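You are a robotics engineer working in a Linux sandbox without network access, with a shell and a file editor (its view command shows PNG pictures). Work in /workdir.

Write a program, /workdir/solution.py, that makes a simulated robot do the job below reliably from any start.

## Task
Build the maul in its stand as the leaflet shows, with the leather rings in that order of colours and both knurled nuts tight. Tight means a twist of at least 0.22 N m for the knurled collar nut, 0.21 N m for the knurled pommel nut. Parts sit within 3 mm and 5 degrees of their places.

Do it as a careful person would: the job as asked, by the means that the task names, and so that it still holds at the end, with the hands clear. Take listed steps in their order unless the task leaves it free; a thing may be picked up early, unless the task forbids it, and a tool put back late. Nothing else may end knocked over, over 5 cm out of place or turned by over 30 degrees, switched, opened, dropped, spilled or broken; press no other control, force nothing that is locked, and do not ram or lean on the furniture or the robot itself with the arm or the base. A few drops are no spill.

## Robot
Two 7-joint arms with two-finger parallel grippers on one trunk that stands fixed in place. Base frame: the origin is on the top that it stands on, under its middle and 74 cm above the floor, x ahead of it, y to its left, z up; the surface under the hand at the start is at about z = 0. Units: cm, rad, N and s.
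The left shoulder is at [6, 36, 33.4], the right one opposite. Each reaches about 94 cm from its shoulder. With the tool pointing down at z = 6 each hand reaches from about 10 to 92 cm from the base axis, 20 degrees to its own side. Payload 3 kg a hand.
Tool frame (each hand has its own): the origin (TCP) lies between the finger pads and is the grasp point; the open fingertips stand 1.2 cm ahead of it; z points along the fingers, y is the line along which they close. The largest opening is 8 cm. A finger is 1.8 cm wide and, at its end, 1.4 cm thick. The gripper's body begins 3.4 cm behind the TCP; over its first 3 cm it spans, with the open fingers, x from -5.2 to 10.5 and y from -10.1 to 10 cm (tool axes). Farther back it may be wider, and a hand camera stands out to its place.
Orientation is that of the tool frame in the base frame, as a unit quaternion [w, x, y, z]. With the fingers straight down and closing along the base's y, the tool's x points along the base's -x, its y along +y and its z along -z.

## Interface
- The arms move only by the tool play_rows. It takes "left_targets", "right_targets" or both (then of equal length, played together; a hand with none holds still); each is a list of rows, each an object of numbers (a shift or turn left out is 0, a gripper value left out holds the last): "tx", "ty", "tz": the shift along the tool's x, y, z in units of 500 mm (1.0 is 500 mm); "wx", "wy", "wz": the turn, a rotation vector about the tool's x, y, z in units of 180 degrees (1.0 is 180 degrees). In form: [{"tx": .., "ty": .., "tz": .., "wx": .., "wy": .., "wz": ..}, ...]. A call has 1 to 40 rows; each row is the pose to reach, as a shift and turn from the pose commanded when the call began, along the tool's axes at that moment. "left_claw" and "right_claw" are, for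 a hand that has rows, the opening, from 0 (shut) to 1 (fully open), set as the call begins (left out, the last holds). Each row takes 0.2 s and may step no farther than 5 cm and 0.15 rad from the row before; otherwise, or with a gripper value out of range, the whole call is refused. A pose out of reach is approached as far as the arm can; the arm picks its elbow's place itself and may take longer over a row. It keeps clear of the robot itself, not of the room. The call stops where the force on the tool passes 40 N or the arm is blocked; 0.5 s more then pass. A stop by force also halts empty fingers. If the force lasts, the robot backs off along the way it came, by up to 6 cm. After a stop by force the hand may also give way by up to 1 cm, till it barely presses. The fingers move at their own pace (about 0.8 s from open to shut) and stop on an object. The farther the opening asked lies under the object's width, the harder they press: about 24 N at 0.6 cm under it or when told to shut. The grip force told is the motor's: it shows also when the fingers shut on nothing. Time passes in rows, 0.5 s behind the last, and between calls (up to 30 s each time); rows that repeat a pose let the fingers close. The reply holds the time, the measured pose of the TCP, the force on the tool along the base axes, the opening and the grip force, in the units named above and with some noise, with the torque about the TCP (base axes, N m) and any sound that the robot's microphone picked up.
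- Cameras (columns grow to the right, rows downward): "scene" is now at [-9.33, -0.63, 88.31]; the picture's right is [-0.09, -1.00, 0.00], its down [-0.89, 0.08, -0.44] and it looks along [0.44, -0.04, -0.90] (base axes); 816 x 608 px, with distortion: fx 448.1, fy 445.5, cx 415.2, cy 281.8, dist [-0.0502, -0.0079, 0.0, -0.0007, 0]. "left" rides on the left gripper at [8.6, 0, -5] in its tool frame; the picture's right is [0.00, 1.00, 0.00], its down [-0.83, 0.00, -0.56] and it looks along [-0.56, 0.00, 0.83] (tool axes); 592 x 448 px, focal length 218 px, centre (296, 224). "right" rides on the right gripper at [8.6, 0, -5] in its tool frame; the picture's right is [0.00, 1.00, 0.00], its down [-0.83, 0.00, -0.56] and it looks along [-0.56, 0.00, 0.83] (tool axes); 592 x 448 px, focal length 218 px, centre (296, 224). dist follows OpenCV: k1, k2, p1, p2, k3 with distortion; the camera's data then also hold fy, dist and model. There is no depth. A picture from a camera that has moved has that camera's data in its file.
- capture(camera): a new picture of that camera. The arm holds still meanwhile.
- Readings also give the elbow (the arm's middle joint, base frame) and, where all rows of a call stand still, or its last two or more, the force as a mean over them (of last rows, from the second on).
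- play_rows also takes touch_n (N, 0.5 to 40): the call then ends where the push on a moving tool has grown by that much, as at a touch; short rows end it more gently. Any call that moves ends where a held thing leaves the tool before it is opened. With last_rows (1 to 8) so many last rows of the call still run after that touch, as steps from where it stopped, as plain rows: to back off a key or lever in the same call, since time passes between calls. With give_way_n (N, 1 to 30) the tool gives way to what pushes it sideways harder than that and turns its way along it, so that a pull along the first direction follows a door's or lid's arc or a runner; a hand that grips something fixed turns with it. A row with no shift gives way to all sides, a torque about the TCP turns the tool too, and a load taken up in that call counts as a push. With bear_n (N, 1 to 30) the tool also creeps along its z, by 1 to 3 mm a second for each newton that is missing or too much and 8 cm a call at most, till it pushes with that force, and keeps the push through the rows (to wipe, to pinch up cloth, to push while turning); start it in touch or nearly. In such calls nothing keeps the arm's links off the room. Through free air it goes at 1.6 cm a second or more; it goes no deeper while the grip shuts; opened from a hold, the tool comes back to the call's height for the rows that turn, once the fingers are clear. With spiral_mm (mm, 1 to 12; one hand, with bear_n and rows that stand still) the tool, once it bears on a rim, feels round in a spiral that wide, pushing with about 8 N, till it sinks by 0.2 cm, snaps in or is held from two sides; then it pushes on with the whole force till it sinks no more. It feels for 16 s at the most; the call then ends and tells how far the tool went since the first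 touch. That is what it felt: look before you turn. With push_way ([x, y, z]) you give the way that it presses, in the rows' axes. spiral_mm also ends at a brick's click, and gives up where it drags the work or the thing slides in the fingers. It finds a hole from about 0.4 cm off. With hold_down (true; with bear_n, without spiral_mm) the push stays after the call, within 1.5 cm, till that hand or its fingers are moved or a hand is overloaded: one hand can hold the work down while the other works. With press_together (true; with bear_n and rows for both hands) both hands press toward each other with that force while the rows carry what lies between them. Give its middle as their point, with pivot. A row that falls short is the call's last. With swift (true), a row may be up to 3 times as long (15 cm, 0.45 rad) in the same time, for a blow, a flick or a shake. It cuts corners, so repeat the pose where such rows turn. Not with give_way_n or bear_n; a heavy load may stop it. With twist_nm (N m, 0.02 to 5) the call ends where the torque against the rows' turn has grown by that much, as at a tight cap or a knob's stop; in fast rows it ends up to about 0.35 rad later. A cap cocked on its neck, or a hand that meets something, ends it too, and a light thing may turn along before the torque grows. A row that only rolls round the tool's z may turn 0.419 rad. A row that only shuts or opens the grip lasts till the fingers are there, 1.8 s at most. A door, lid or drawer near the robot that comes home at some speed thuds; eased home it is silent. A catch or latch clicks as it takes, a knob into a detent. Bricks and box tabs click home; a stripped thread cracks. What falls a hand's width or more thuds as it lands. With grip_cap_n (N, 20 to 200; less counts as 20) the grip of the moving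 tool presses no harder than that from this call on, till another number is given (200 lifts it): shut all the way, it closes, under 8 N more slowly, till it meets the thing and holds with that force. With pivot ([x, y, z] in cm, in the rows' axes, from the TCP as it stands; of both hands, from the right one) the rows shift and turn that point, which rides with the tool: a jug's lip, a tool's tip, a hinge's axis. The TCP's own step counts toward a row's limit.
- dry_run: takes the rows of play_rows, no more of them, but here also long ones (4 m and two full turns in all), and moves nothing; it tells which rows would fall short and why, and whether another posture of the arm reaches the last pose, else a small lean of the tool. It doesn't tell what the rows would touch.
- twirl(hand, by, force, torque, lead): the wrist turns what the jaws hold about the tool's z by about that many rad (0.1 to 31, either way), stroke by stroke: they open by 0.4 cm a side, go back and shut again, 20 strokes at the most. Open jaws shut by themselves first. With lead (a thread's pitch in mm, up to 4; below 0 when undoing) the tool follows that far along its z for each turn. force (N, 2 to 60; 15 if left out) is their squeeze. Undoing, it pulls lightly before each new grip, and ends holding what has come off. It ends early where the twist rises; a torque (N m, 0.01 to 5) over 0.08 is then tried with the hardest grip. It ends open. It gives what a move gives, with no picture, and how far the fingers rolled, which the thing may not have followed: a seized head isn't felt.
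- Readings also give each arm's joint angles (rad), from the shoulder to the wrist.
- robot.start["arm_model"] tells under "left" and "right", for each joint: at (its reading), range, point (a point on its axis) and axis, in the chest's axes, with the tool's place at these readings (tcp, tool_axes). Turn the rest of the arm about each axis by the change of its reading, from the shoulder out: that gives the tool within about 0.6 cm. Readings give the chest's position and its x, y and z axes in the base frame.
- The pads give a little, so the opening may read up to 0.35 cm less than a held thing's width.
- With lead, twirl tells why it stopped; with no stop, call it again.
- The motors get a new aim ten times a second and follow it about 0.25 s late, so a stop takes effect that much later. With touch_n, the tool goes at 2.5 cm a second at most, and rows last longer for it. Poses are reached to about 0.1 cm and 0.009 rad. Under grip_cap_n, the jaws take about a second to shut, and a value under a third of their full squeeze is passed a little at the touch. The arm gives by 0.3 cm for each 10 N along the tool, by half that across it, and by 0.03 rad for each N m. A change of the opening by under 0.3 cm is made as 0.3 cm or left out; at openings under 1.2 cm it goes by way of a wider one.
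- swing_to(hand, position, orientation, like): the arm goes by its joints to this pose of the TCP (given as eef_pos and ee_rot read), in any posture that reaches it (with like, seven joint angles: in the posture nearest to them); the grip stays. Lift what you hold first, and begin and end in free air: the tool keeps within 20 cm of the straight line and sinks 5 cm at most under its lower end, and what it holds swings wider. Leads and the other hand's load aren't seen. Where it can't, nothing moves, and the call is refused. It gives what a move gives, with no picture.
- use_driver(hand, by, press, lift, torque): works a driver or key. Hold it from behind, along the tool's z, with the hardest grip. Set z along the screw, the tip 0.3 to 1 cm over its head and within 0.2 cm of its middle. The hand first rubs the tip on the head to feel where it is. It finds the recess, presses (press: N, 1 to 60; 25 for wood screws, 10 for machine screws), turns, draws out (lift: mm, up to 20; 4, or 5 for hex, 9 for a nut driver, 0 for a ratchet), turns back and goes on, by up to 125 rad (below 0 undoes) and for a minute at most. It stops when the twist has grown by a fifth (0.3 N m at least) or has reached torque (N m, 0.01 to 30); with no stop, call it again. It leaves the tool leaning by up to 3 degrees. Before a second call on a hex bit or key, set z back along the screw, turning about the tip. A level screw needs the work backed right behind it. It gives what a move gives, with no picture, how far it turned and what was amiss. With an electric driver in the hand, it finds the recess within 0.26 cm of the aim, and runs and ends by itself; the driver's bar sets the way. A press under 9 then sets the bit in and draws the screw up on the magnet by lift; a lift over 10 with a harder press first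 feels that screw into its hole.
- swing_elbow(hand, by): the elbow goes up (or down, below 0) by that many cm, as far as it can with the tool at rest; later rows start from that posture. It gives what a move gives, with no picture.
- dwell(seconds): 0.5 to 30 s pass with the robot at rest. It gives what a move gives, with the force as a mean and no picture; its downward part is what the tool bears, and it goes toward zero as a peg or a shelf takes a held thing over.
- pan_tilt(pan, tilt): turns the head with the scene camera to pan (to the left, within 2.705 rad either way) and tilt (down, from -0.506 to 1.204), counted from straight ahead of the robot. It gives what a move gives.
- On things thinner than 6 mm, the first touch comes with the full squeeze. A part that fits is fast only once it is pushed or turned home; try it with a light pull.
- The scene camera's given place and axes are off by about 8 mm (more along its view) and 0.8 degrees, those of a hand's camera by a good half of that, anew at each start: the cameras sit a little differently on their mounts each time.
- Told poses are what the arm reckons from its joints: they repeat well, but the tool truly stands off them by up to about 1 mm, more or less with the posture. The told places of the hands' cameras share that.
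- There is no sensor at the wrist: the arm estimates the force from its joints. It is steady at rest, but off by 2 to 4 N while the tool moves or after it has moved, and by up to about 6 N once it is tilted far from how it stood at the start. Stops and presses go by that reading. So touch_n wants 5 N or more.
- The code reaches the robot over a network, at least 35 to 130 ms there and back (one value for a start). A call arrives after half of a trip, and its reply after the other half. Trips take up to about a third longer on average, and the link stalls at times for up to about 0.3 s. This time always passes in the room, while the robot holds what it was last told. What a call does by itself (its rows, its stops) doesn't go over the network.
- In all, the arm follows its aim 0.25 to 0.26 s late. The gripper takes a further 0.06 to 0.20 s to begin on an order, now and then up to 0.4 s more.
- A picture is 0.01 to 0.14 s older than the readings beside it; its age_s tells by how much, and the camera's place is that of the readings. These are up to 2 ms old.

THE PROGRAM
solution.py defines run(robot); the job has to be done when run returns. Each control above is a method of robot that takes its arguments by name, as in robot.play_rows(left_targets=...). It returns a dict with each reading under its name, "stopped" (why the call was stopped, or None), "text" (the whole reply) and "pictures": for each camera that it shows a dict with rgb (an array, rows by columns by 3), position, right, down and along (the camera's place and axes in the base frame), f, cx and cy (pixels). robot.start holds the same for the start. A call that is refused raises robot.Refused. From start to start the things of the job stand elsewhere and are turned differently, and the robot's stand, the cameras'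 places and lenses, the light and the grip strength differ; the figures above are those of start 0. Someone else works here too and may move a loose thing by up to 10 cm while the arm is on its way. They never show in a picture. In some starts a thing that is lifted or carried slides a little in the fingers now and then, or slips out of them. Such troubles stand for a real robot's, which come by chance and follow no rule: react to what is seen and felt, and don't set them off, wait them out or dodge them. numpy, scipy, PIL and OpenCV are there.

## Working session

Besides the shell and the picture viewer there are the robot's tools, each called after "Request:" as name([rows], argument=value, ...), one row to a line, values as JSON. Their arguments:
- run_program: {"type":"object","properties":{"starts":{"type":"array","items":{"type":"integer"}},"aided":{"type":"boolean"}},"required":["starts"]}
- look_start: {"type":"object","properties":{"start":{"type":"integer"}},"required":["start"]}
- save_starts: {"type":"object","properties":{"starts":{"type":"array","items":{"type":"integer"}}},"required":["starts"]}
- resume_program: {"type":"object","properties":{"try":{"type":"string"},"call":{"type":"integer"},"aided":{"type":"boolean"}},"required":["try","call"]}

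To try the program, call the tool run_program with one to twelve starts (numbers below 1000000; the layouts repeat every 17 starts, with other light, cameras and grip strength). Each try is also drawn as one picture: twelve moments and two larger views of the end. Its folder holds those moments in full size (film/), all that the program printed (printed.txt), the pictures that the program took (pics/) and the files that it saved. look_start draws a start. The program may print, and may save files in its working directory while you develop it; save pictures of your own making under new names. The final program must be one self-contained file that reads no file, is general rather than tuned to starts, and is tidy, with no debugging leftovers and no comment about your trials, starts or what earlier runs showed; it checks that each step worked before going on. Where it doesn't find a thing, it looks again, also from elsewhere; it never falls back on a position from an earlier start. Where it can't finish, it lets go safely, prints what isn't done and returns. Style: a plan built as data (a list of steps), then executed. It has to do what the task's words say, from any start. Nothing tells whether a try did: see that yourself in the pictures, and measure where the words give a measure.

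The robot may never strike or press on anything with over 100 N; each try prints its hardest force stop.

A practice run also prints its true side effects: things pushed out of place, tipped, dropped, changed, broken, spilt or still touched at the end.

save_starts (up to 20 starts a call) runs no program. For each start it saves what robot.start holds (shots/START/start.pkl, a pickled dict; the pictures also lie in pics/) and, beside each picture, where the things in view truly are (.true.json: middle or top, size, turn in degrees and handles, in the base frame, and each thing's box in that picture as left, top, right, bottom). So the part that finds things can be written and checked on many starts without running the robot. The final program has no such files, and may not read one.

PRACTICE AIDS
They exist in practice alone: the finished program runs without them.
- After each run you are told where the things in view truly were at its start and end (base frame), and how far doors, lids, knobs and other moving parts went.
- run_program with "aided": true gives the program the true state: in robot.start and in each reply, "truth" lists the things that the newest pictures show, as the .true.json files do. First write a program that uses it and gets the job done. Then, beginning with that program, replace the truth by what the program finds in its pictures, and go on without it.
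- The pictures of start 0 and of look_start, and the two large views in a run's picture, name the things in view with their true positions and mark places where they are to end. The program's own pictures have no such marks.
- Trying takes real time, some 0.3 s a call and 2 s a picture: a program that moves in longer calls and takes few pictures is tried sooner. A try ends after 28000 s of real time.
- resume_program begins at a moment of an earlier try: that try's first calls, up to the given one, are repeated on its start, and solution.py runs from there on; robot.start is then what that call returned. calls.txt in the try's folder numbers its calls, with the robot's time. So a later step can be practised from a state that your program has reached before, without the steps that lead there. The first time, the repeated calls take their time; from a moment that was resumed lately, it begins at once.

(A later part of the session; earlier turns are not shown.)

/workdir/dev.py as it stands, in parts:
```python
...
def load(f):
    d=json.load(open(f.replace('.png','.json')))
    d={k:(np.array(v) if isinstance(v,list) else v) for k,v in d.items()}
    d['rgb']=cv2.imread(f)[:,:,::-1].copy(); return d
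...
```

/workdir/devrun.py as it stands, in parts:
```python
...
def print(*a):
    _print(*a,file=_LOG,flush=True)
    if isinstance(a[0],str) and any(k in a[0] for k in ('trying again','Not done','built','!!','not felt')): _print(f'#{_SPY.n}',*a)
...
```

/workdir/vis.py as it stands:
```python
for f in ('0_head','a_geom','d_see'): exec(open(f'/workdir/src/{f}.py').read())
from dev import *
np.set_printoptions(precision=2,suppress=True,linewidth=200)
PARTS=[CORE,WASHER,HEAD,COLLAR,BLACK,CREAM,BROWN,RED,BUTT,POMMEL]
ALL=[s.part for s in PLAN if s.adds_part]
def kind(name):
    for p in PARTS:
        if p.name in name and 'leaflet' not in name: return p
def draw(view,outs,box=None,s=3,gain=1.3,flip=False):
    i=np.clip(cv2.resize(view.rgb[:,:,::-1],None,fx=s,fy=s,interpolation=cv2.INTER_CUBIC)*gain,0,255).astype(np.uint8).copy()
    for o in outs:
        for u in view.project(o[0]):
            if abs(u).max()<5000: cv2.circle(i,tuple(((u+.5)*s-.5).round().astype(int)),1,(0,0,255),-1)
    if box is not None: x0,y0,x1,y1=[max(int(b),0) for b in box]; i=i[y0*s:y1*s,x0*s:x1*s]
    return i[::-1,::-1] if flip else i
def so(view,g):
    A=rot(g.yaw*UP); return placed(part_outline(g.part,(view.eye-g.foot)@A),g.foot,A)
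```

View /workdir/runs/076_start624/film.png

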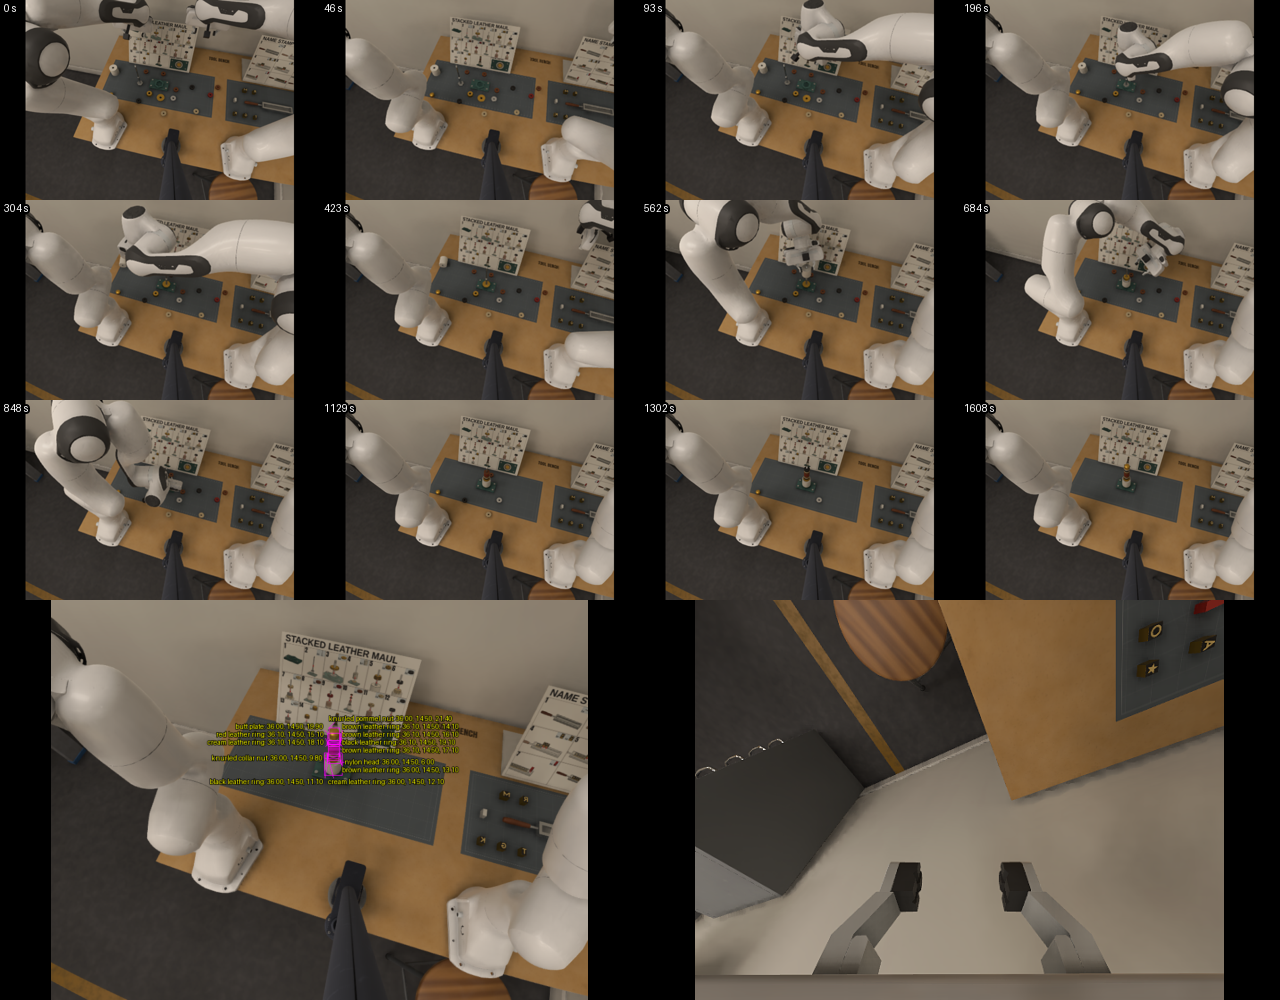

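View /workdir/runs/076_start628/film.png

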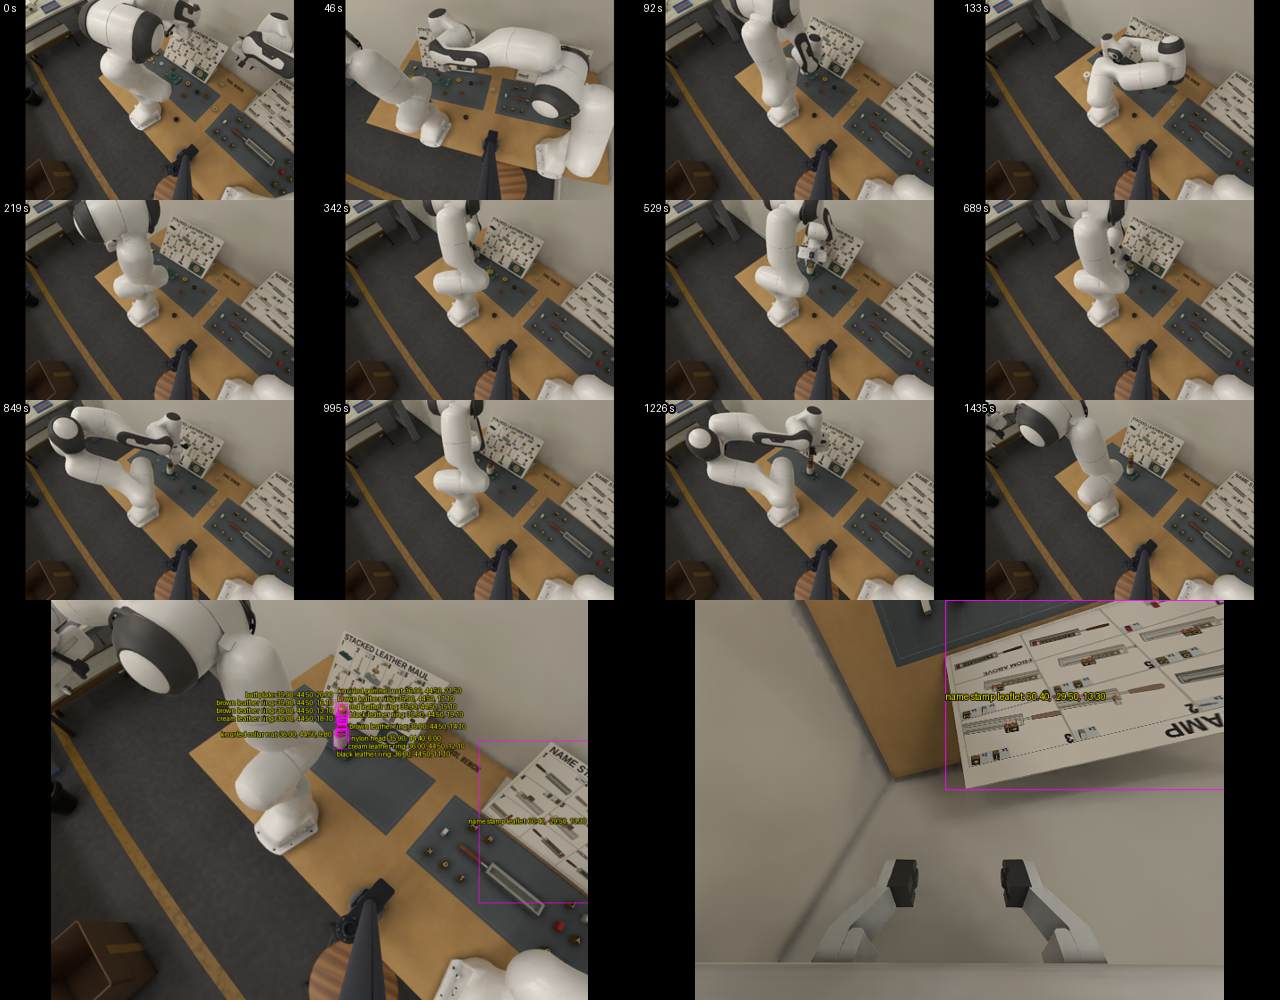

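```bash
cd /workdir && ls runs/076_start612/pics | head -12; cat runs/076_start612/pics/$(ls runs/076_start612/pics | grep json | head -1) | head -c 600; echo; sed -n 1,40p rp.py
```

```text
000_left.json
000_left.png
000_right.json
000_right.png
000_scene.json
000_scene.png
010_scene.json
010_scene.png
016_left.json
016_left.png
019_left.json
019_left.png
{"position": [54.92, 17.58, 33.69], "right": [-0.0013, 1.0, 0.0008], "down": [0.8278, 0.0007, 0.5611], "along": [0.5611, 0.0014, -0.8278], "f": 217.6, "cx": 296.0, "cy": 224.0, "age_s": 0.032}
"""replay helper: pictures of a run by call number, with calibrated mounts"""
from vis import *
import pickle,os,re
class Run:
    def __init__(s,name):
        s.d=f'/workdir/runs/{name}/'
        st=sorted(glob.glob(s.d+'state_*.pkl'),key=lambda f:int(re.findall(r'state_(\d+)',f)[0]))
        s.state=pickle.load(open(st[0],'rb'))
        caps=[int(l.split()[0]) for l in open(s.d+'calls.txt') if 'capture' in l]
        pics=sorted((f for f in glob.glob(s.d+'pics/*.png') if not os.path.basename(f).startswith('000')),key=lambda f:int(os.path.basename(f).split('_')[0]))
        s.pic=dict(zip(caps[-len(pics):],pics)); s.log=open(s.d+'log.txt').read().split('\n')
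    def view(s,n):
        f=s.pic[n]; k=0 if 'left' in f else 1
        v=View(load(f),s.state['scene_mount'] if 'scene' in f else s.state['arms'][k][0]); v.axis=s.state['arms'][k][1]; v.hand='LR'[k]
        eye,A=v.given; C=unit(np.array([[0,1,0],[-0.829,0,-0.559],[-0.559,0,0.829]])).T
        v.tool=A@C.T; v.tcp=eye-v.tool@[8.6,0,-5]
        return v
    def lines(s,key):
        for l in s.log:
            m=re.match(r'#(\d+) '+key+r' ?(.*)',l)
            if m: yield int(m[1]),m[2]
def truth(l):
    m=re.search(r'TRUE \[(.*?)\] yaw (\S+) tilt (\S+) z \[(.*?)\]',l)
    return (np.array(eval(m[1])),float(m[2]),float(m[3]),eval(m[4])) if m else None
def kindof(l): return next(p for p in PARTS if l.startswith(p.name))
def zoom(v,outs,centre,half=40,s=6,gain=1.3):
    c=v.project(centre); return draw(v,outs,(c[0]-half,c[1]-half,c[0]+half,c[1]+half),s,gain,True)
```

Request:
run_program(starts=[716,717,719,721,722,723,724,725,726,728,729,730])

```text
start 716: the program ran to its end; ended at 1310 s after 736 calls; force stops 0; side effects: none; picture: runs/077_start716/film.png
truly, at the start (base frame, cm): maul core middle [26.7, 39.9, 10.2], turned -15.0 degrees; wide brass washer middle [25.5, -0.1, 0.4], turned -118.0 degrees; nylon head middle [30.5, 21.6, 3.0], turned -114.0 degrees; black leather ring middle [40.4, 25.9, 0.5], turned 13.0 degrees; cream leather ring middle [29.1, -17.4, 0.5], turned -88.0 degrees; brown leather ring middle [12.0, -13.7, 0.5], turned 45.0 degrees; brown leather ring middle [17.6, -3.1, 0.5], turned -153.0 degrees; red leather ring middle [40.4, 0.4, 0.5], turned 32.0 degrees; brown leather ring middle [43.1, -15.3, 0.5], turned 157.0 degrees; brown leather ring middle [39.5, 13.1, 0.5], turned -128.0 degrees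; cream leather ring middle [22.4, 7.1, 0.5], turned 166.0 degrees; black leather ring middle [29.1, -29.6, 0.5], turned 63.0 degrees; butt plate middle [34.1, 42.2, 0.4], turned -151.0 degrees; knurled collar nut middle [16.3, 23.3, 0.8], turned 23.0 degrees; knurled pommel nut middle [20.7, 16.3, 1.1], turned 161.0 degrees; maul leaflet middle [54.5, 11.6, 13.3], turned -89.0 degrees
truly, at the end (base frame, cm): maul core middle [31.0, 9.5, 11.4], turned 31.0 degrees; nylon head middle [31.0, 9.6, 6.0], turned -120.0 degrees; black leather ring middle [31.0, 9.6, 11.1], turned 107.0 degrees; cream leather ring middle [31.0, 9.6, 12.1], turned -71.0 degrees; brown leather ring middle [31.0, 9.6, 13.1], turned 61.0 degrees; brown leather ring middle [31.0, 9.6, 17.1], turned 174.0 degrees; red leather ring middle [31.0, 9.5, 15.1], turned 126.0 degrees; brown leather ring middle [31.0, 9.5, 14.1], turned 163.0 degrees; brown leather ring middle [31.0, 9.6, 16.1], turned 166.0 degrees; cream leather ring middle [31.0, 9.6, 18.1], turned -86.0 degrees; black leather ring middle [31.0, 9.6, 19.1], turned 110.0 degrees; butt plate middle [31.0, 9.6, 19.9], turned 107.0 degrees; knurled collar nut middle [31.0, 9.5, 9.8], turned 32.0 degrees; knurled pommel nut middle [31.0, 9.5, 21.4], turned -128.0 degrees
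the brown leather ring is not where it was seen; trying again
The maul is built.

start 717: the program ran to its end; ended at 1176 s after 629 calls; force stops 0; side effects: none; picture: runs/077_start717/film.png
truly, at the start (base frame, cm): maul core middle [48.1, 28.1, 10.2], turned -66.0 degrees; wide brass washer middle [43.1, 8.9, 0.4], turned -110.0 degrees; nylon head middle [16.0, 22.0, 3.0], turned -4.0 degrees; black leather ring middle [43.3, -4.5, 0.5], turned 80.0 degrees; cream leather ring middle [27.8, -10.2, 0.5], turned -105.0 degrees; brown leather ring middle [43.2, -21.6, 0.5], turned 3.0 degrees; brown leather ring middle [31.1, -33.7, 0.5], turned 71.0 degrees; red leather ring middle [12.2, -8.8, 0.5], turned 14.0 degrees; brown leather ring middle [24.9, -3.8, 0.5], turned 69.0 degrees; brown leather ring middle [15.6, 4.4, 0.5], turned -171.0 degrees; cream leather ring middle [28.1, 5.1, 0.5], turned 71.0 degrees; black leather ring middle [42.3, 2.7, 0.5], turned 180.0 degrees; butt plate middle [19.2, 10.7, 0.4], turned -65.0 degrees; knurled collar nut middle [32.9, 16.0, 0.8], turned 140.0 degrees; knurled pommel nut middle [37.3, 22.5, 1.1], turned 149.0 degrees; maul leaflet middle [59.4, -2.8, 13.3], turned -93.0 degrees
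truly, at the end (base frame, cm): maul core middle [36.0, 4.5, 11.4], turned -149.0 degrees; nylon head middle [36.0, 4.5, 6.0], turned 63.0 degrees; black leather ring middle [36.0, 4.5, 19.1], turned -173.0 degrees; cream leather ring middle [36.0, 4.5, 12.1], turned -117.0 degrees; brown leather ring middle [36.0, 4.5, 16.1], turned -83.0 degrees; brown leather ring middle [36.0, 4.5, 14.1], turned 76.0 degrees; red leather ring middle [36.0, 4.5, 15.1], turned 48.0 degrees; brown leather ring middle [36.0, 4.5, 17.1], turned -18.0 degrees; brown leather ring middle [36.0, 4.5, 13.1], turned 150.0 degrees; cream leather ring middle [36.0, 4.5, 18.1], turned 44.0 degrees; black leather ring middle [36.1, 4.5, 11.1], turned -102.0 degrees; butt plate middle [36.0, 4.5, 19.9], turned 27.0 degrees; knurled collar nut middle [36.0, 4.5, 9.8], turned 109.0 degrees; knurled pommel nut middle [36.0, 4.5, 21.4], turned 97.0 degrees
The maul is built.

start 719: the program ran to its end; ended at 1133 s after 590 calls; force stops 0; side effects: none; picture: runs/077_start719/film.png
truly, at the start (base frame, cm): maul core middle [32.1, 26.7, 10.2], turned -22.0 degrees; wide brass washer middle [41.1, 31.3, 0.4], turned 178.0 degrees; nylon head middle [36.9, 16.3, 3.0], turned -54.0 degrees; black leather ring middle [25.7, -32.3, 0.5], turned -27.0 degrees; cream leather ring middle [23.1, 0.3, 0.5], turned -66.0 degrees; brown leather ring middle [28.5, -23.4, 0.5], turned -74.0 degrees; brown leather ring middle [39.7, -19.5, 0.5], turned 178.0 degrees; red leather ring middle [47.4, -31.0, 0.5], turned 44.0 degrees; brown leather ring middle [15.2, -8.0, 0.5], turned 152.0 degrees; brown leather ring middle [29.2, 17.6, 0.5], turned -50.0 degrees; cream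 leather ring middle [38.7, -12.4, 0.5], turned -123.0 degrees; black leather ring middle [45.4, -1.0, 0.5], turned -141.0 degrees; butt plate middle [26.6, -10.2, 0.4], turned -128.0 degrees; knurled collar nut middle [38.9, 23.9, 0.8], turned 103.0 degrees; knurled pommel nut middle [43.0, 6.3, 1.1], turned -91.0 degrees; maul leaflet middle [61.2, 1.0, 13.3], turned -88.0 degrees
truly, at the end (base frame, cm): maul core middle [36.0, 4.5, 11.4], turned -28.0 degrees; nylon head middle [36.0, 4.4, 6.0], turned -59.0 degrees; black leather ring middle [36.0, 4.5, 19.1], turned 5.0 degrees; cream leather ring middle [36.0, 4.5, 12.1], turned -78.0 degrees; brown leather ring middle [36.0, 4.5, 16.1], turned -89.0 degrees; brown leather ring middle [36.0, 4.5, 14.1], turned -133.0 degrees; red leather ring middle [36.0, 4.5, 15.1], turned 45.0 degrees; brown leather ring middle [36.0, 4.5, 13.1], turned -161.0 degrees; brown leather ring middle [36.0, 4.5, 17.1], turned -48.0 degrees; cream leather ring middle [36.0, 4.5, 18.1], turned -90.0 degrees; black leather ring middle [36.0, 4.5, 11.1], turned -64.0 degrees; butt plate middle [36.0, 4.5, 19.9], turned -110.0 degrees; knurled collar nut middle [36.0, 4.5, 9.8], turned 146.0 degrees; knurled pommel nut middle [36.0, 4.5, 21.4], turned -170.0 degrees
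The maul is built.

start 721: the program ran to its end; ended at 1086 s after 570 calls; force stops 0; side effects: none; picture: runs/077_start721/film.png
truly, at the start (base frame, cm): maul core middle [38.1, 32.3, 10.2], turned -179.0 degrees; wide brass washer middle [43.7, 3.0, 0.4], turned -160.0 degrees; nylon head middle [31.9, 23.4, 3.0], turned 40.0 degrees; black leather ring middle [23.6, 13.4, 0.5], turned 14.0 degrees; cream leather ring middle [19.2, 21.5, 0.5], turned 10.0 degrees; brown leather ring middle [56.8, -28.5, 0.5], turned -153.0 degrees; brown leather ring middle [35.0, -6.7, 0.5], turned -113.0 degrees; red leather ring middle [26.5, 5.8, 0.5], turned -19.0 degrees; brown leather ring middle [26.4, -4.4, 0.5], turned -171.0 degrees; brown leather ring middle [43.2, -8.6, 0.5], turned -16.0 degrees; cream leather ring middle [23.1, -18.8, 0.5], turned -20.0 degrees; black leather ring middle [36.8, -21.7, 0.5], turned -62.0 degrees; butt plate middle [43.9, 39.0, 0.4], turned -118.0 degrees; knurled collar nut middle [43.7, 25.5, 0.8], turned -91.0 degrees; knurled pommel nut middle [46.9, 32.4, 1.1], turned -121.0 degrees; maul leaflet middle [59.5, 7.0, 13.3], turned -91.0 degrees
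truly, at the end (base frame, cm): nylon head middle [36.0, 4.5, 6.0], turned 30.0 degrees; black leather ring middle [36.0, 4.5, 11.1], turned -13.0 degrees; cream leather ring middle [36.0, 4.5, 12.1], turned 13.0 degrees; brown leather ring middle [36.0, 4.5, 13.1], turned -144.0 degrees; brown leather ring middle [36.0, 4.5, 14.1], turned -94.0 degrees; red leather ring middle [36.0, 4.5, 15.1], turned 45.0 degrees; brown leather ring middle [36.0, 4.5, 16.1], turned 102.0 degrees; brown leather ring middle [36.0, 4.5, 17.1], turned 31.0 degrees; cream leather ring middle [36.0, 4.5, 18.1], turned -18.0 degrees; black leather ring middle [36.0, 4.5, 19.1], turned -59.0 degrees; butt plate middle [36.0, 4.5, 20.0], turned -132.0 degrees; knurled collar nut middle [36.0, 4.5, 9.8], turned -32.0 degrees; knurled pommel nut middle [36.0, 4.5, 21.5], turned -175.0 degrees
the brown leather ring is not where it was seen; trying again
The maul is built.

start 722: the program ran to its end; ended at 1209 s after 648 calls; force stops 0; side effects: none; picture: runs/077_start722/film.png
truly, at the start (base frame, cm): maul core middle [45.2, 13.8, 10.2], turned 28.0 degrees; wide brass washer middle [19.1, 2.8, 0.4], turned 34.0 degrees; nylon head middle [35.4, 44.3, 3.0], turned 147.0 degrees; black leather ring middle [43.5, 3.7, 0.5], turned -161.0 degrees; cream leather ring middle [27.0, 11.3, 0.5], turned -168.0 degrees; brown leather ring middle [32.6, -15.4, 0.5], turned -40.0 degrees; brown leather ring middle [30.2, 4.5, 0.5], turned 15.0 degrees; red leather ring middle [30.8, -27.0, 0.5], turned 11.0 degrees; brown leather ring middle [28.8, -8.6, 0.5], turned 136.0 degrees; brown leather ring middle [53.9, -25.1, 0.5], turned 58.0 degrees; cream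 leather ring middle [41.7, -16.4, 0.5], turned -81.0 degrees; black leather ring middle [40.5, -6.9, 0.5], turned -122.0 degrees; butt plate middle [19.6, 23.4, 0.4], turned 148.0 degrees; knurled collar nut middle [42.9, 21.7, 0.8], turned 12.0 degrees; knurled pommel nut middle [16.0, 12.2, 1.1], turned -154.0 degrees; maul leaflet middle [60.4, 9.7, 13.3], turned -89.0 degrees
truly, at the end (base frame, cm): maul core middle [36.0, 9.5, 11.4], turned -90.0 degrees; nylon head middle [36.0, 9.5, 6.0], turned -75.0 degrees; black leather ring middle [36.0, 9.5, 11.1], turned -72.0 degrees; cream leather ring middle [35.9, 9.5, 18.1], turned 46.0 degrees; brown leather ring middle [36.0, 9.5, 14.1], turned -52.0 degrees; brown leather ring middle [36.0, 9.5, 17.1], turned 106.0 degrees; red leather ring middle [36.0, 9.4, 15.1], turned 44.0 degrees; brown leather ring middle [36.0, 9.5, 16.1], turned -175.0 degrees; brown leather ring middle [36.0, 9.4, 13.1], turned 154.0 degrees; cream leather ring middle [36.0, 9.5, 12.1], turned -17.0 degrees; black leather ring middle [36.0, 9.4, 19.1], turned -91.0 degrees; butt plate middle [35.9, 9.4, 20.0], turned 135.0 degrees; knurled collar nut middle [36.0, 9.5, 9.8], turned -96.0 degrees; knurled pommel nut middle [36.0, 9.5, 21.5], turned -172.0 degrees
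the right arm was stopped on its way: stopped (right hand): the held thing left the tool; the commanded pose is now the measured one; trying again
The maul is built.

start 723: the program ran to its end; ended at 1975 s after 658 calls; force stops 0; side effects: none; picture: runs/077_start723/film.png
truly, at the start (base frame, cm): maul core middle [34.9, 22.8, 10.2], turned 114.0 degrees; wide brass washer middle [17.6, 24.8, 0.4], turned -93.0 degrees; nylon head middle [22.4, 38.4, 3.0], turned -94.0 degrees; black leather ring middle [30.2, 15.8, 0.5], turned 97.0 degrees; cream leather ring middle [13.5, -13.6, 0.5], turned 42.0 degrees; brown leather ring middle [20.3, -15.7, 0.5], turned -29.0 degrees; brown leather ring middle [26.3, -23.4, 0.5], turned 67.0 degrees; red leather ring middle [14.2, 8.8, 0.5], turned 50.0 degrees; brown leather ring middle [-1.1, -16.6, 0.5], turned 7.0 degrees; brown leather ring middle [36.0, -12.6, 0.5], turned 82.0 degrees; cream leather ring middle [17.2, 0.8, 0.5], turned 111.0 degrees; black leather ring middle [28.6, -6.8, 0.5], turned -80.0 degrees; butt plate middle [39.5, 32.4, 0.4], turned 141.0 degrees; knurled collar nut middle [26.3, 25.2, 0.8], turned -86.0 degrees; knurled pommel nut middle [24.3, 20.0, 1.1], turned 78.0 degrees; maul leaflet middle [50.4, 4.5, 13.3], turned -90.0 degrees
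truly, at the end (base frame, cm): maul core middle [21.1, 13.6, 1.8], turned -169.0 degrees; wide brass washer middle [17.7, 24.9, 0.4], turned -93.0 degrees; nylon head middle [22.4, 38.4, 3.0], turned -94.0 degrees; black leather ring middle [30.2, 15.8, 0.5], turned 97.0 degrees; cream leather ring middle [13.5, -13.6, 0.5], turned 42.0 degrees; brown leather ring middle [20.3, -15.7, 0.5], turned -29.0 degrees; brown leather ring middle [26.3, -23.4, 0.5], turned 67.0 degrees; red leather ring middle [14.2, 8.8, 0.5], turned 50.0 degrees; brown leather ring middle [-1.1, -16.6, 0.5], turned 7.0 degrees; brown leather ring middle [36.0, -12.6, 0.5], turned 82.0 degrees; cream leather ring middle [17.2, 0.8, 0.5], turned 111.0 degrees; black leather ring middle [28.6, -6.8, 0.5], turned -80.0 degrees; butt plate middle [39.5, 32.4, 0.4], turned 141.0 degrees; knurled collar nut middle [26.3, 25.2, 0.8], turned -86.0 degrees; knurled pommel nut middle [24.3, 20.0, 1.1], turned 78.0 degrees
the core is not seen in its place; trying again
the core is not where it was seen; trying again
no core is to be seen; trying again
the core is not where it was seen; trying again
the core is not where it was seen; trying again
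no core is to be seen; trying again
no core is to be seen; trying again
the core is not where it was seen; trying again
the core is not where it was seen; trying again
no core is to be seen; trying again
no hand can get at the core; trying again
the core is not where it was seen; trying again
Not done: insert (core), thread (brass washer), thread (nylon head), thread (collar nut), tighten from the side (collar nut), thread (black leather ring), thread (cream leather ring), thread (brown leather ring), thread (brown leather ring), thread (red leather ring), thread (brown leather ring), thread (brown leather ring), thread (cream leather ring), thread (black leather ring), thread (butt plate), thread (pommel nut), tighten from above (pommel nut)

start 724: the program ran to its end; ended at 1378 s after 725 calls; force stops 0; side effects: none; picture: runs/077_start724/film.png
truly, at the start (base frame, cm): maul core middle [43.9, 28.8, 10.2], turned 56.0 degrees; wide brass washer middle [34.9, -13.8, 0.4], turned -29.0 degrees; nylon head middle [13.8, 25.7, 3.0], turned -164.0 degrees; black leather ring middle [11.7, -7.1, 0.5], turned 30.0 degrees; cream leather ring middle [34.2, 12.7, 0.5], turned -151.0 degrees; brown leather ring middle [22.9, -1.0, 0.5], turned -46.0 degrees; brown leather ring middle [45.2, 2.1, 0.5], turned -146.0 degrees; red leather ring middle [46.8, -32.2, 0.5], turned 86.0 degrees; brown leather ring middle [38.8, -20.7, 0.5], turned -13.0 degrees; brown leather ring middle [25.5, -30.2, 0.5], turned -27.0 degrees; cream leather ring middle [32.8, -34.9, 0.5], turned -156.0 degrees; black leather ring middle [38.2, -6.3, 0.5], turned 139.0 degrees; butt plate middle [19.2, 15.3, 0.4], turned -31.0 degrees; knurled collar nut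 middle [33.9, 18.9, 0.8], turned -15.0 degrees; knurled pommel nut middle [27.1, 8.4, 1.1], turned -103.0 degrees; maul leaflet middle [60.6, -1.0, 13.3], turned -93.0 degrees
truly, at the end (base frame, cm): maul core middle [36.0, 4.5, 11.4], turned 91.0 degrees; nylon head middle [36.0, 4.4, 6.0], turned 153.0 degrees; black leather ring middle [36.0, 4.5, 11.1], turned -27.0 degrees; cream leather ring middle [36.0, 4.5, 12.1], turned 137.0 degrees; brown leather ring middle [36.0, 4.5, 17.1], turned -149.0 degrees; brown leather ring middle [36.0, 4.5, 14.1], turned -83.0 degrees; red leather ring middle [36.0, 4.5, 15.1], turned 150.0 degrees; brown leather ring middle [36.0, 4.5, 16.1], turned 47.0 degrees; brown leather ring middle [36.0, 4.5, 13.1], turned -40.0 degrees; cream leather ring middle [36.0, 4.5, 18.1], turned -168.0 degrees; black leather ring middle [36.0, 4.5, 19.1], turned 171.0 degrees; butt plate middle [36.0, 4.5, 20.0], turned -44.0 degrees; knurled collar nut middle [36.0, 4.5, 9.8], turned -72.0 degrees; knurled pommel nut middle [36.0, 4.5, 21.5], turned -41.0 degrees
The maul is built.

start 725: the program ran to its end; ended at 1290 s after 701 calls; force stops 0; side effects: none; picture: runs/077_start725/film.png
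truly, at the start (base frame, cm): maul core middle [30.7, 21.3, 10.2], turned -36.0 degrees; wide brass washer middle [44.7, 37.9, 0.4], turned 90.0 degrees; nylon head middle [45.1, 24.7, 3.0], turned 16.0 degrees; black leather ring middle [27.4, -8.9, 0.5], turned -93.0 degrees; cream leather ring middle [17.7, 27.6, 0.5], turned -14.0 degrees; brown leather ring middle [36.8, -15.9, 0.5], turned 160.0 degrees; brown leather ring middle [13.2, -5.0, 0.5], turned -31.0 degrees; red leather ring middle [24.6, 9.8, 0.5], turned 42.0 degrees; brown leather ring middle [36.7, 18.9, 0.5], turned -90.0 degrees; brown leather ring middle [15.6, -19.8, 0.5], turned 10.0 degrees; cream leather ring middle [33.1, -3.1, 0.5], turned -14.0 degrees; black leather ring middle [43.7, -7.9, 0.5], turned -6.0 degrees; butt plate middle [38.0, 36.9, 0.4], turned -33.0 degrees; knurled collar nut middle [44.3, 13.6, 0.8], turned 31.0 degrees; knurled pommel nut middle [21.2, -4.0, 1.1], turned -138.0 degrees; maul leaflet middle [60.5, 16.2, 13.3], turned -90.0 degrees
truly, at the end (base frame, cm): nylon head middle [36.0, 9.5, 6.0], turned 118.0 degrees; black leather ring middle [36.0, 9.5, 19.1], turned -76.0 degrees; cream leather ring middle [36.0, 9.5, 12.1], turned -111.0 degrees; brown leather ring middle [36.0, 9.5, 17.1], turned 174.0 degrees; brown leather ring middle [36.0, 9.5, 14.1], turned -15.0 degrees; red leather ring middle [36.0, 9.5, 15.1], turned 130.0 degrees; brown leather ring middle [36.0, 9.5, 13.1], turned 62.0 degrees; brown leather ring middle [36.0, 9.5, 16.1], turned 73.0 degrees; cream leather ring middle [36.0, 9.5, 18.1], turned 17.0 degrees; black leather ring middle [36.0, 9.4, 11.1], turned -77.0 degrees; butt plate middle [36.0, 9.5, 20.0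], turned -76.0 degrees; knurled collar nut middle [36.0, 9.5, 9.8], turned -103.0 degrees; knurled pommel nut middle [36.0, 9.5, 21.5], turned -119.0 degrees
the way to the cream leather ring is not clear; trying again
The maul is built.

start 726: the program ran to its end; ended at 1409 s after 735 calls; force stops 0; side effects: none; picture: runs/077_start726/film.png
truly, at the start (base frame, cm): maul core middle [34.5, 27.0, 10.2], turned -167.0 degrees; wide brass washer middle [27.3, 11.7, 0.4], turned -77.0 degrees; nylon head middle [39.2, 45.7, 3.0], turned -146.0 degrees; black leather ring middle [22.3, 24.4, 0.5], turned -169.0 degrees; cream leather ring middle [17.6, 7.7, 0.5], turned -69.0 degrees; brown leather ring middle [44.8, 13.7, 0.5], turned -34.0 degrees; brown leather ring middle [42.1, -22.7, 0.5], turned 68.0 degrees; red leather ring middle [35.6, -18.3, 0.5], turned 147.0 degrees; brown leather ring middle [44.0, 25.5, 0.5], turned -79.0 degrees; brown leather ring middle [34.8, 3.4, 0.5], turned -111.0 degrees; cream leather ring middle [22.9, -10.9, 0.5], turned 32.0 degrees; black leather ring middle [38.6, -6.4, 0.5], turned 171.0 degrees; butt plate middle [28.5, 4.0, 0.4], turned 137.0 degrees; knurled collar nut middle [28.3, 19.1, 0.8], turned 168.0 degrees; maul leaflet middle [58.8, 18.1, 13.3], turned -90.0 degrees; blank spacer middle [35.0, -33.5, 1.1], turned -90.0 degrees
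truly, at the end (base frame, cm): maul core middle [36.0, 14.5, 11.4], turned -89.0 degrees; nylon head middle [36.0, 14.5, 6.0], turned 15.0 degrees; black leather ring middle [36.0, 14.5, 19.1], turned 159.0 degrees; cream leather ring middle [36.0, 14.5, 18.1], turned -55.0 degrees; brown leather ring middle [36.0, 14.5, 14.1], turned -124.0 degrees; brown leather ring middle [36.0, 14.5, 13.1], turned 111.0 degrees; red leather ring middle [36.0, 14.5, 15.1], turned 145.0 degrees; brown leather ring middle [36.0, 14.5, 16.1], turned -167.0 degrees; brown leather ring middle [36.0, 14.5, 17.1], turned -118.0 degrees; cream leather ring middle [36.0, 14.5, 12.1], turned 44.0 degrees; black leather ring middle [36.0, 14.5, 11.1], turned -161.0 degrees; butt plate middle [36.0, 14.5, 20.0], turned 136.0 degrees; knurled collar nut middle [36.0, 14.5, 9.8], turned -100.0 degrees; knurled pommel nut middle [36.0, 14.5, 21.5], turned 113.0 degrees
the core has slipped out of the fingers; trying again
The maul is built.

start 728: the program ran to its end; ended at 1397 s after 790 calls; force stops 0; side effects: none; picture: runs/077_start728/film.png
truly, at the start (base frame, cm): maul core middle [23.8, 37.4, 10.2], turned 92.0 degrees; wide brass washer middle [40.2, -9.0, 0.4], turned -29.0 degrees; nylon head middle [25.2, 24.7, 3.0], turned -99.0 degrees; black leather ring middle [50.6, -19.0, 0.5], turned 123.0 degrees; cream leather ring middle [13.0, 15.6, 0.5], turned 136.0 degrees; brown leather ring middle [27.2, -12.5, 0.5], turned 123.0 degrees; brown leather ring middle [20.3, -4.1, 0.5], turned 14.0 degrees; red leather ring middle [9.3, 2.2, 0.5], turned -147.0 degrees; brown leather ring middle [20.6, 12.8, 0.5], turned -115.0 degrees; brown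 leather ring middle [35.6, -2.2, 0.5], turned -164.0 degrees; cream leather ring middle [35.1, -19.0, 0.5], turned 80.0 degrees; black leather ring middle [16.2, -14.2, 0.5], turned 106.0 degrees; butt plate middle [35.8, 37.5, 0.4], turned -129.0 degrees; knurled collar nut middle [36.9, 29.5, 0.8], turned 134.0 degrees; knurled pommel nut middle [37.7, 3.3, 1.1], turned -87.0 degrees; maul leaflet middle [55.5, 7.0, 13.3], turned -88.0 degrees
truly, at the end (base frame, cm): maul core middle [31.0, 9.5, 11.4], turned 30.0 degrees; nylon head middle [31.0, 9.5, 6.0], turned -46.0 degrees; black leather ring middle [31.0, 9.5, 19.1], turned 107.0 degrees; cream leather ring middle [31.0, 9.5, 12.1], turned 108.0 degrees; brown leather ring middle [30.9, 9.5, 16.1], turned 134.0 degrees; brown leather ring middle [30.9, 9.5, 14.1], turned 61.0 degrees; red leather ring middle [30.9, 9.5, 15.1], turned 155.0 degrees; brown leather ring middle [31.0, 9.5, 13.1], turned -12.0 degrees; brown leather ring middle [31.0, 9.5, 17.1], turned -148.0 degrees; cream leather ring middle [31.0, 9.5, 18.1], turned 50.0 degrees; black leather ring middle [31.0, 9.5, 11.1], turned 152.0 degrees; butt plate middle [31.0, 9.5, 20.0], turned -61.0 degrees; knurled collar nut middle [31.0, 9.5, 9.8], turned 92.0 degrees; knurled pommel nut middle [31.0, 9.5, 21.5], turned -10.0 degrees
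the butt plate has slipped out of the fingers; trying again
the pommel nut has slipped out of the fingers; trying again
The maul is built.

start 729: the program ran to its end; ended at 1393 s after 771 calls; force stops 0; side effects: none; picture: runs/077_start729/film.png
truly, at the start (base frame, cm): maul core middle [51.3, 42.7, 10.2], turned 137.0 degrees; wide brass washer middle [33.6, 29.6, 0.4], turned 159.0 degrees; nylon head middle [41.0, 39.5, 3.0], turned -56.0 degrees; black leather ring middle [48.2, -28.4, 0.5], turned -9.0 degrees; cream leather ring middle [28.1, 13.2, 0.5], turned 6.0 degrees; brown leather ring middle [39.3, -1.1, 0.5], turned -1.0 degrees; brown leather ring middle [17.8, 5.7, 0.5], turned -98.0 degrees; red leather ring middle [31.1, -9.4, 0.5], turned -123.0 degrees; brown leather ring middle [45.3, 9.2, 0.5], turned -109.0 degrees; brown leather ring middle [42.0, -8.4, 0.5], turned -74.0 degrees; cream leather ring middle [39.2, -16.1, 0.5], turned 3.0 degrees; black leather ring middle [32.9, -18.4, 0.5], turned 121.0 degrees; butt plate middle [33.4, 19.4, 0.4], turned 163.0 degrees; knurled collar nut middle [21.5, 22.0, 0.8], turned -149.0 degrees; knurled pommel nut middle [23.9, 38.6, 1.1], turned -78.0 degrees; maul leaflet middle [60.7, 10.5, 13.3], turned -89.0 degrees
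truly, at the end (base frame, cm): maul core middle [36.0, 9.5, 11.4], turned 90.0 degrees; nylon head middle [36.1, 9.6, 6.0], turned -26.0 degrees; black leather ring middle [36.0, 9.5, 19.1], turned 11.0 degrees; cream leather ring middle [36.1, 9.5, 12.1], turned 78.0 degrees; brown leather ring middle [36.0, 9.5, 14.1], turned 31.0 degrees; brown leather ring middle [36.0, 9.5, 16.1], turned -112.0 degrees; red leather ring middle [36.0, 9.5, 15.1], turned -94.0 degrees; brown leather ring middle [36.0, 9.6, 13.1], turned -64.0 degrees; brown leather ring middle [36.0, 9.5, 17.1], turned -57.0 degrees; cream leather ring middle [36.0, 9.6, 18.1], turned -85.0 degrees; black leather ring middle [36.0, 9.5, 11.1], turned -165.0 degrees; butt plate middle [36.0, 9.5, 20.0], turned 149.0 degrees; knurled collar nut middle [36.0, 9.5, 9.8], turned -157.0 degrees; knurled pommel nut middle [36.0, 9.5, 21.5], turned -48.0 degrees
the nylon head has slipped out of the fingers; trying again
the nylon head has slipped out of the fingers; trying again
The maul is built.

start 730: the program ran to its end; ended at 1359 s after 865 calls; force stops 0; side effects: none; picture: runs/077_start730/film.png
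truly, at the start (base frame, cm): maul core middle [25.0, 52.8, 10.2], turned -45.0 degrees; wide brass washer middle [35.3, 70.4, 0.4], turned 66.0 degrees; black leather ring middle [39.4, 23.4, 0.5], turned 54.0 degrees; cream leather ring middle [37.9, 6.4, 0.5], turned 169.0 degrees; brown leather ring middle [27.2, 39.6, 0.5], turned -50.0 degrees; brown leather ring middle [41.9, 17.0, 0.5], turned -24.0 degrees; red leather ring middle [18.8, 48.1, 0.5], turned 73.0 degrees; brown leather ring middle [41.7, 50.8, 0.5], turned -127.0 degrees; brown leather ring middle [30.5, 28.3, 0.5], turned -105.0 degrees; cream leather ring middle [57.6, 14.8, 0.5], turned -126.0 degrees; black leather ring middle [13.6, 19.4, 0.5], turned 3.0 degrees; butt plate middle [38.5, 60.5, 0.4], turned 2.0 degrees; knurled collar nut middle [39.4, 32.7, 0.8], turned -146.0 degrees; knurled pommel nut middle [42.8, 70.7, 1.1], turned 150.0 degrees; maul leaflet middle [56.9, 45.5, 13.3], turned -85.0 degrees; letter m type middle [43.0, -9.5, 1.3], turned -90.0 degrees
truly, at the end (base frame, cm): nylon head middle [35.9, 44.5, 6.0], turned -53.0 degrees; black leather ring middle [36.0, 44.5, 19.1], turned -63.0 degrees; cream leather ring middle [36.0, 44.5, 12.1], turned 67.0 degrees; brown leather ring middle [36.0, 44.5, 14.1], turned -107.0 degrees; brown leather ring middle [36.0, 44.6, 17.1], turned -50.0 degrees; red leather ring middle [36.0, 44.5, 15.1], turned -43.0 degrees; brown leather ring middle [36.0, 44.6, 13.1], turned -95.0 degrees; brown leather ring middle [36.0, 44.5, 16.1], turned 154.0 degrees; cream leather ring middle [36.0, 44.6, 18.1], turned 56.0 degrees; black leather ring middle [35.9, 44.5, 11.1], turned -172.0 degrees; butt plate middle [36.0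, 44.5, 19.9], turned 94.0 degrees; knurled collar nut middle [36.0, 44.5, 9.8], turned -132.0 degrees; knurled pommel nut middle [36.0, 44.5, 21.4], turned 157.0 degrees; name stamp leaflet middle [60.4, -29.5, 13.3], turned -90.0 degrees
The maul is built.
```

```bash
cd /workdir && md5sum solution.py && sed -n 60,135p runs/077_start723/calls.txt | tr '\n' ';' | cut -c1-2500; echo; ls runs/077_start723/pics | grep png | sort -n | tr '\n' ' ' | cut -c1-2500
```

```text
d5fec6e287140c953025e5b4e9d68225  solution.py
60 114.9 s play_rows;61 119.0 s swing_to;62 119.1 s dry_run;63 121.5 s play_rows;64 121.6 s capture;65 124.0 s play_rows;66 128.6 s swing_to;67 131.6 s swing_to;68 134.5 s swing_to;69 137.1 s swing_to;70 139.2 s swing_to;71 140.9 s swing_to;72 143.4 s swing_to;73 143.5 s dry_run;74 145.1 s play_rows;75 145.2 s capture;76 145.9 s dry_run;77 147.5 s play_rows;78 147.6 s capture;79 148.0 s dry_run;80 149.0 s play_rows;81 152.8 s play_rows;82 154.2 s play_rows;83 154.3 s capture;84 156.3 s play_rows;85 160.9 s swing_to;86 161.0 s dry_run;87 161.1 s capture;88 162.7 s play_rows;89 162.8 s capture;90 164.0 s play_rows;91 166.3 s play_rows;92 167.7 s play_rows;93 169.1 s play_rows;94 169.2 s capture;95 170.2 s swing_to;96 170.3 s capture;97 172.9 s swing_to;98 173.0 s capture;99 175.6 s swing_to;100 177.0 s swing_to;101 180.0 s swing_to;102 182.2 s swing_to;103 183.3 s pan_tilt;104 183.4 s capture;105 194.7 s swing_to;106 197.7 s swing_to;107 199.4 s swing_to;108 201.8 s swing_to;109 201.9 s capture;110 211.2 s swing_to;111 211.3 s capture;112 219.3 s swing_to;113 221.4 s swing_to;114 223.4 s swing_to;115 225.5 s swing_to;116 227.9 s swing_to;117 230.2 s swing_to;118 232.8 s swing_to;119 235.0 s swing_to;120 235.1 s capture;121 244.7 s swing_to;122 246.7 s swing_to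;123 249.1 s swing_to;124 252.2 s swing_to;125 255.2 s swing_to;126 257.2 s swing_to;127 259.9 s swing_to;128 261.8 s swing_to;129 263.6 s swing_to;130 263.7 s capture;131 273.6 s swing_to;132 273.7 s capture;133 282.7 s swing_to;134 285.3 s swing_to;135 287.7 s swing_to;

000_left.png 000_right.png 000_scene.png 009_scene.png 014_left.png 017_left.png 020_left.png 022_left.png 025_left.png 032_right.png 034_right.png 036_right.png 039_right.png 041_right.png 047_scene.png 055_right.png 062_right.png 076_left.png 082_left.png 096_right.png 099_right.png 105_right.png 110_right.png 112_right.png 117_right.png 120_right.png 122_right.png 129_scene.png 135_right.png 138_right.png 148_left.png 160_right.png 162_right.png 172_left.png 176_left.png 178_left.png 181_left.png 188_scene.png 193_right.png 196_right.png 206_left.png 216_right.png 218_right.png 228_left.png 232_left.png 234_left.png 236_left.png 244_scene.png 249_right.png 252_right.png 260_left.png 270_right.png 272_right.png 281_left.png 284_left.png 287_left.png 289_left.png 296_scene.png 301_right.png 303_right.png 312_left.png 323_right.png 325_right.png 335_left.png 338_left.png 340_left.png 342_left.png 349_scene.png 354_right.png 356_right.png 366_left.png 376_right.png 378_right.png 388_left.png 391_left.png 393_left.png 395_left.png 402_scene.png 408_right.png 410_right.png 420_left.png 430_right.png 432_right.png 441_left.png 444_left.png 446_left.png 448_left.png 455_scene.png 461_right.png 463_right.png 472_left.png 483_right.png 485_right.png 494_left.png 498_left.png 500_left.png 502_left.png 509_scene.png 515_right.png 517_right.png 526_left.png 537_right.png 539_right.png 548_left.png 551_left.png 554_left.png 556_left.png 558_left.png 564_scene.png 570_right.png 572_right.png 581_left.png 592_right.png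 594_right.png 602_left.png 605_left.png 607_left.png 609_left.png 617_scene.png 623_right.png 625_right.png 634_left.png 644_right.png 647_right.png 655_left.png 658_left.png 660_left.png 662_left.png 664_left.png 670_scene.png 676_right.png 678_right.png 687_left.png 697_right.png 699_right.png 708_left.png 711_left.png 713_left.png 715_left.png 
```

View /workdir/runs/077_start723/film.png

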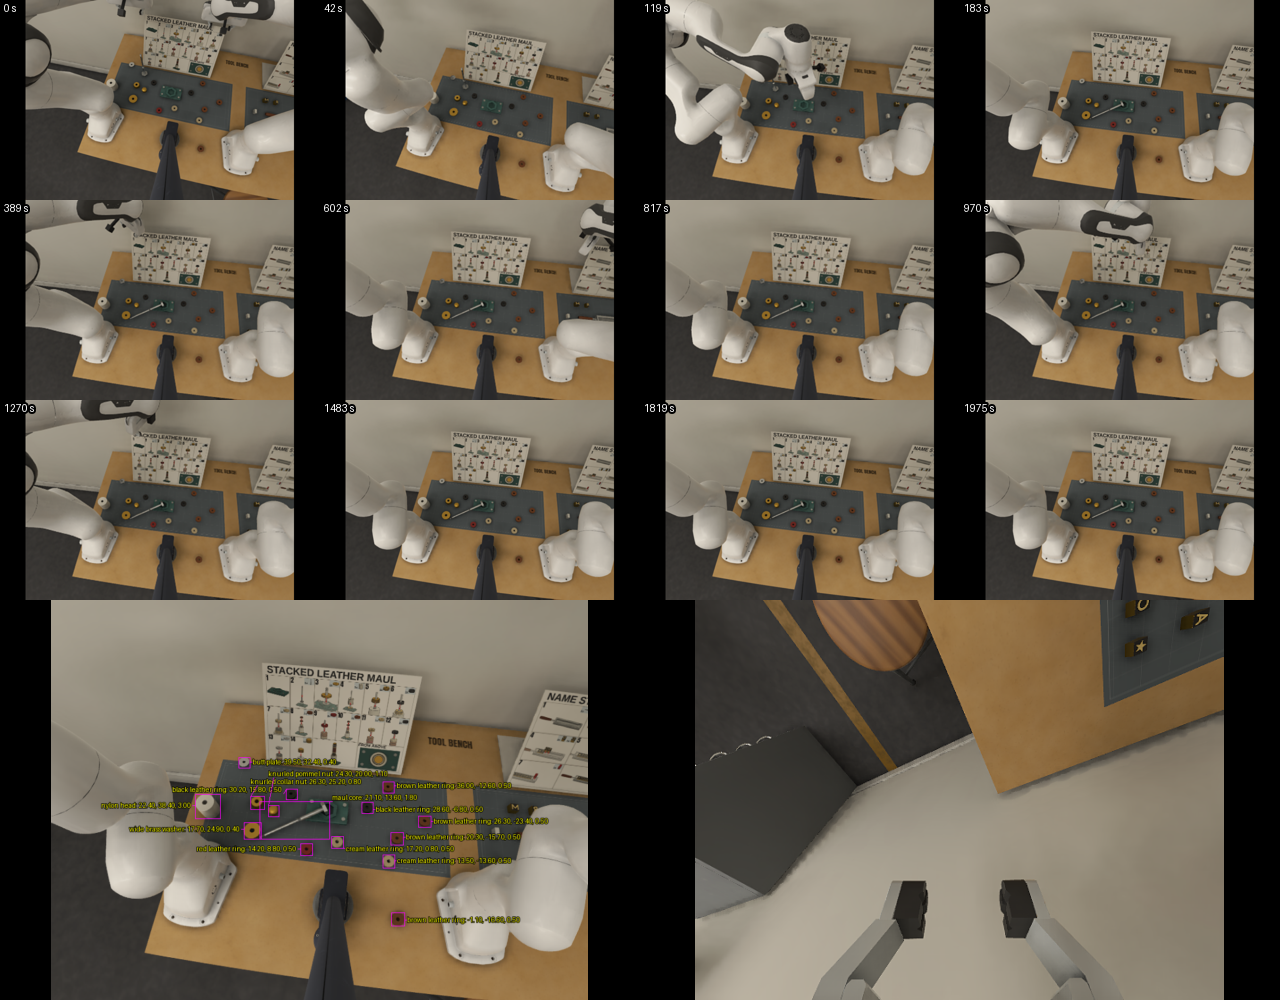

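```bash
cd /workdir && python3 - <<'E'
import cv2,numpy as np,json
d='runs/077_start723/pics/'
ims=[]
for n in ('105','110','112','117','120','122'):
    im=cv2.imread(d+n+'_right.png'); j=json.load(open(d+n+'_right.json'))
    print(n,j['position'],j['along'])
    im=cv2.resize(im[120:400,156:436],None,fx=1.6,fy=1.6,interpolation=cv2.INTER_CUBIC)
    cv2.putText(im,n,(5,20),0,0.7,(0,255,255),2); ims.append(im)
cv2.imwrite('/tmp/m723.png',np.vstack([np.hstack(ims[:3]),np.hstack(ims[3:])]))
E
```

```text
105 [27.34, 27.12, 23.87] [0.4876, -0.2819, -0.8262]
110 [30.89, -2.57, 34.86] [-0.3283, 0.4568, -0.8268]
112 [30.99, -2.52, 27.31] [-0.3263, 0.4516, -0.8303]
117 [31.08, -2.74, 31.64] [-0.3265, 0.4512, -0.8306]
120 [30.74, -2.57, 32.58] [-0.3198, 0.4634, -0.8264]
122 [33.87, 7.66, 32.58] [-0.5239, -0.2049, -0.8268]
```

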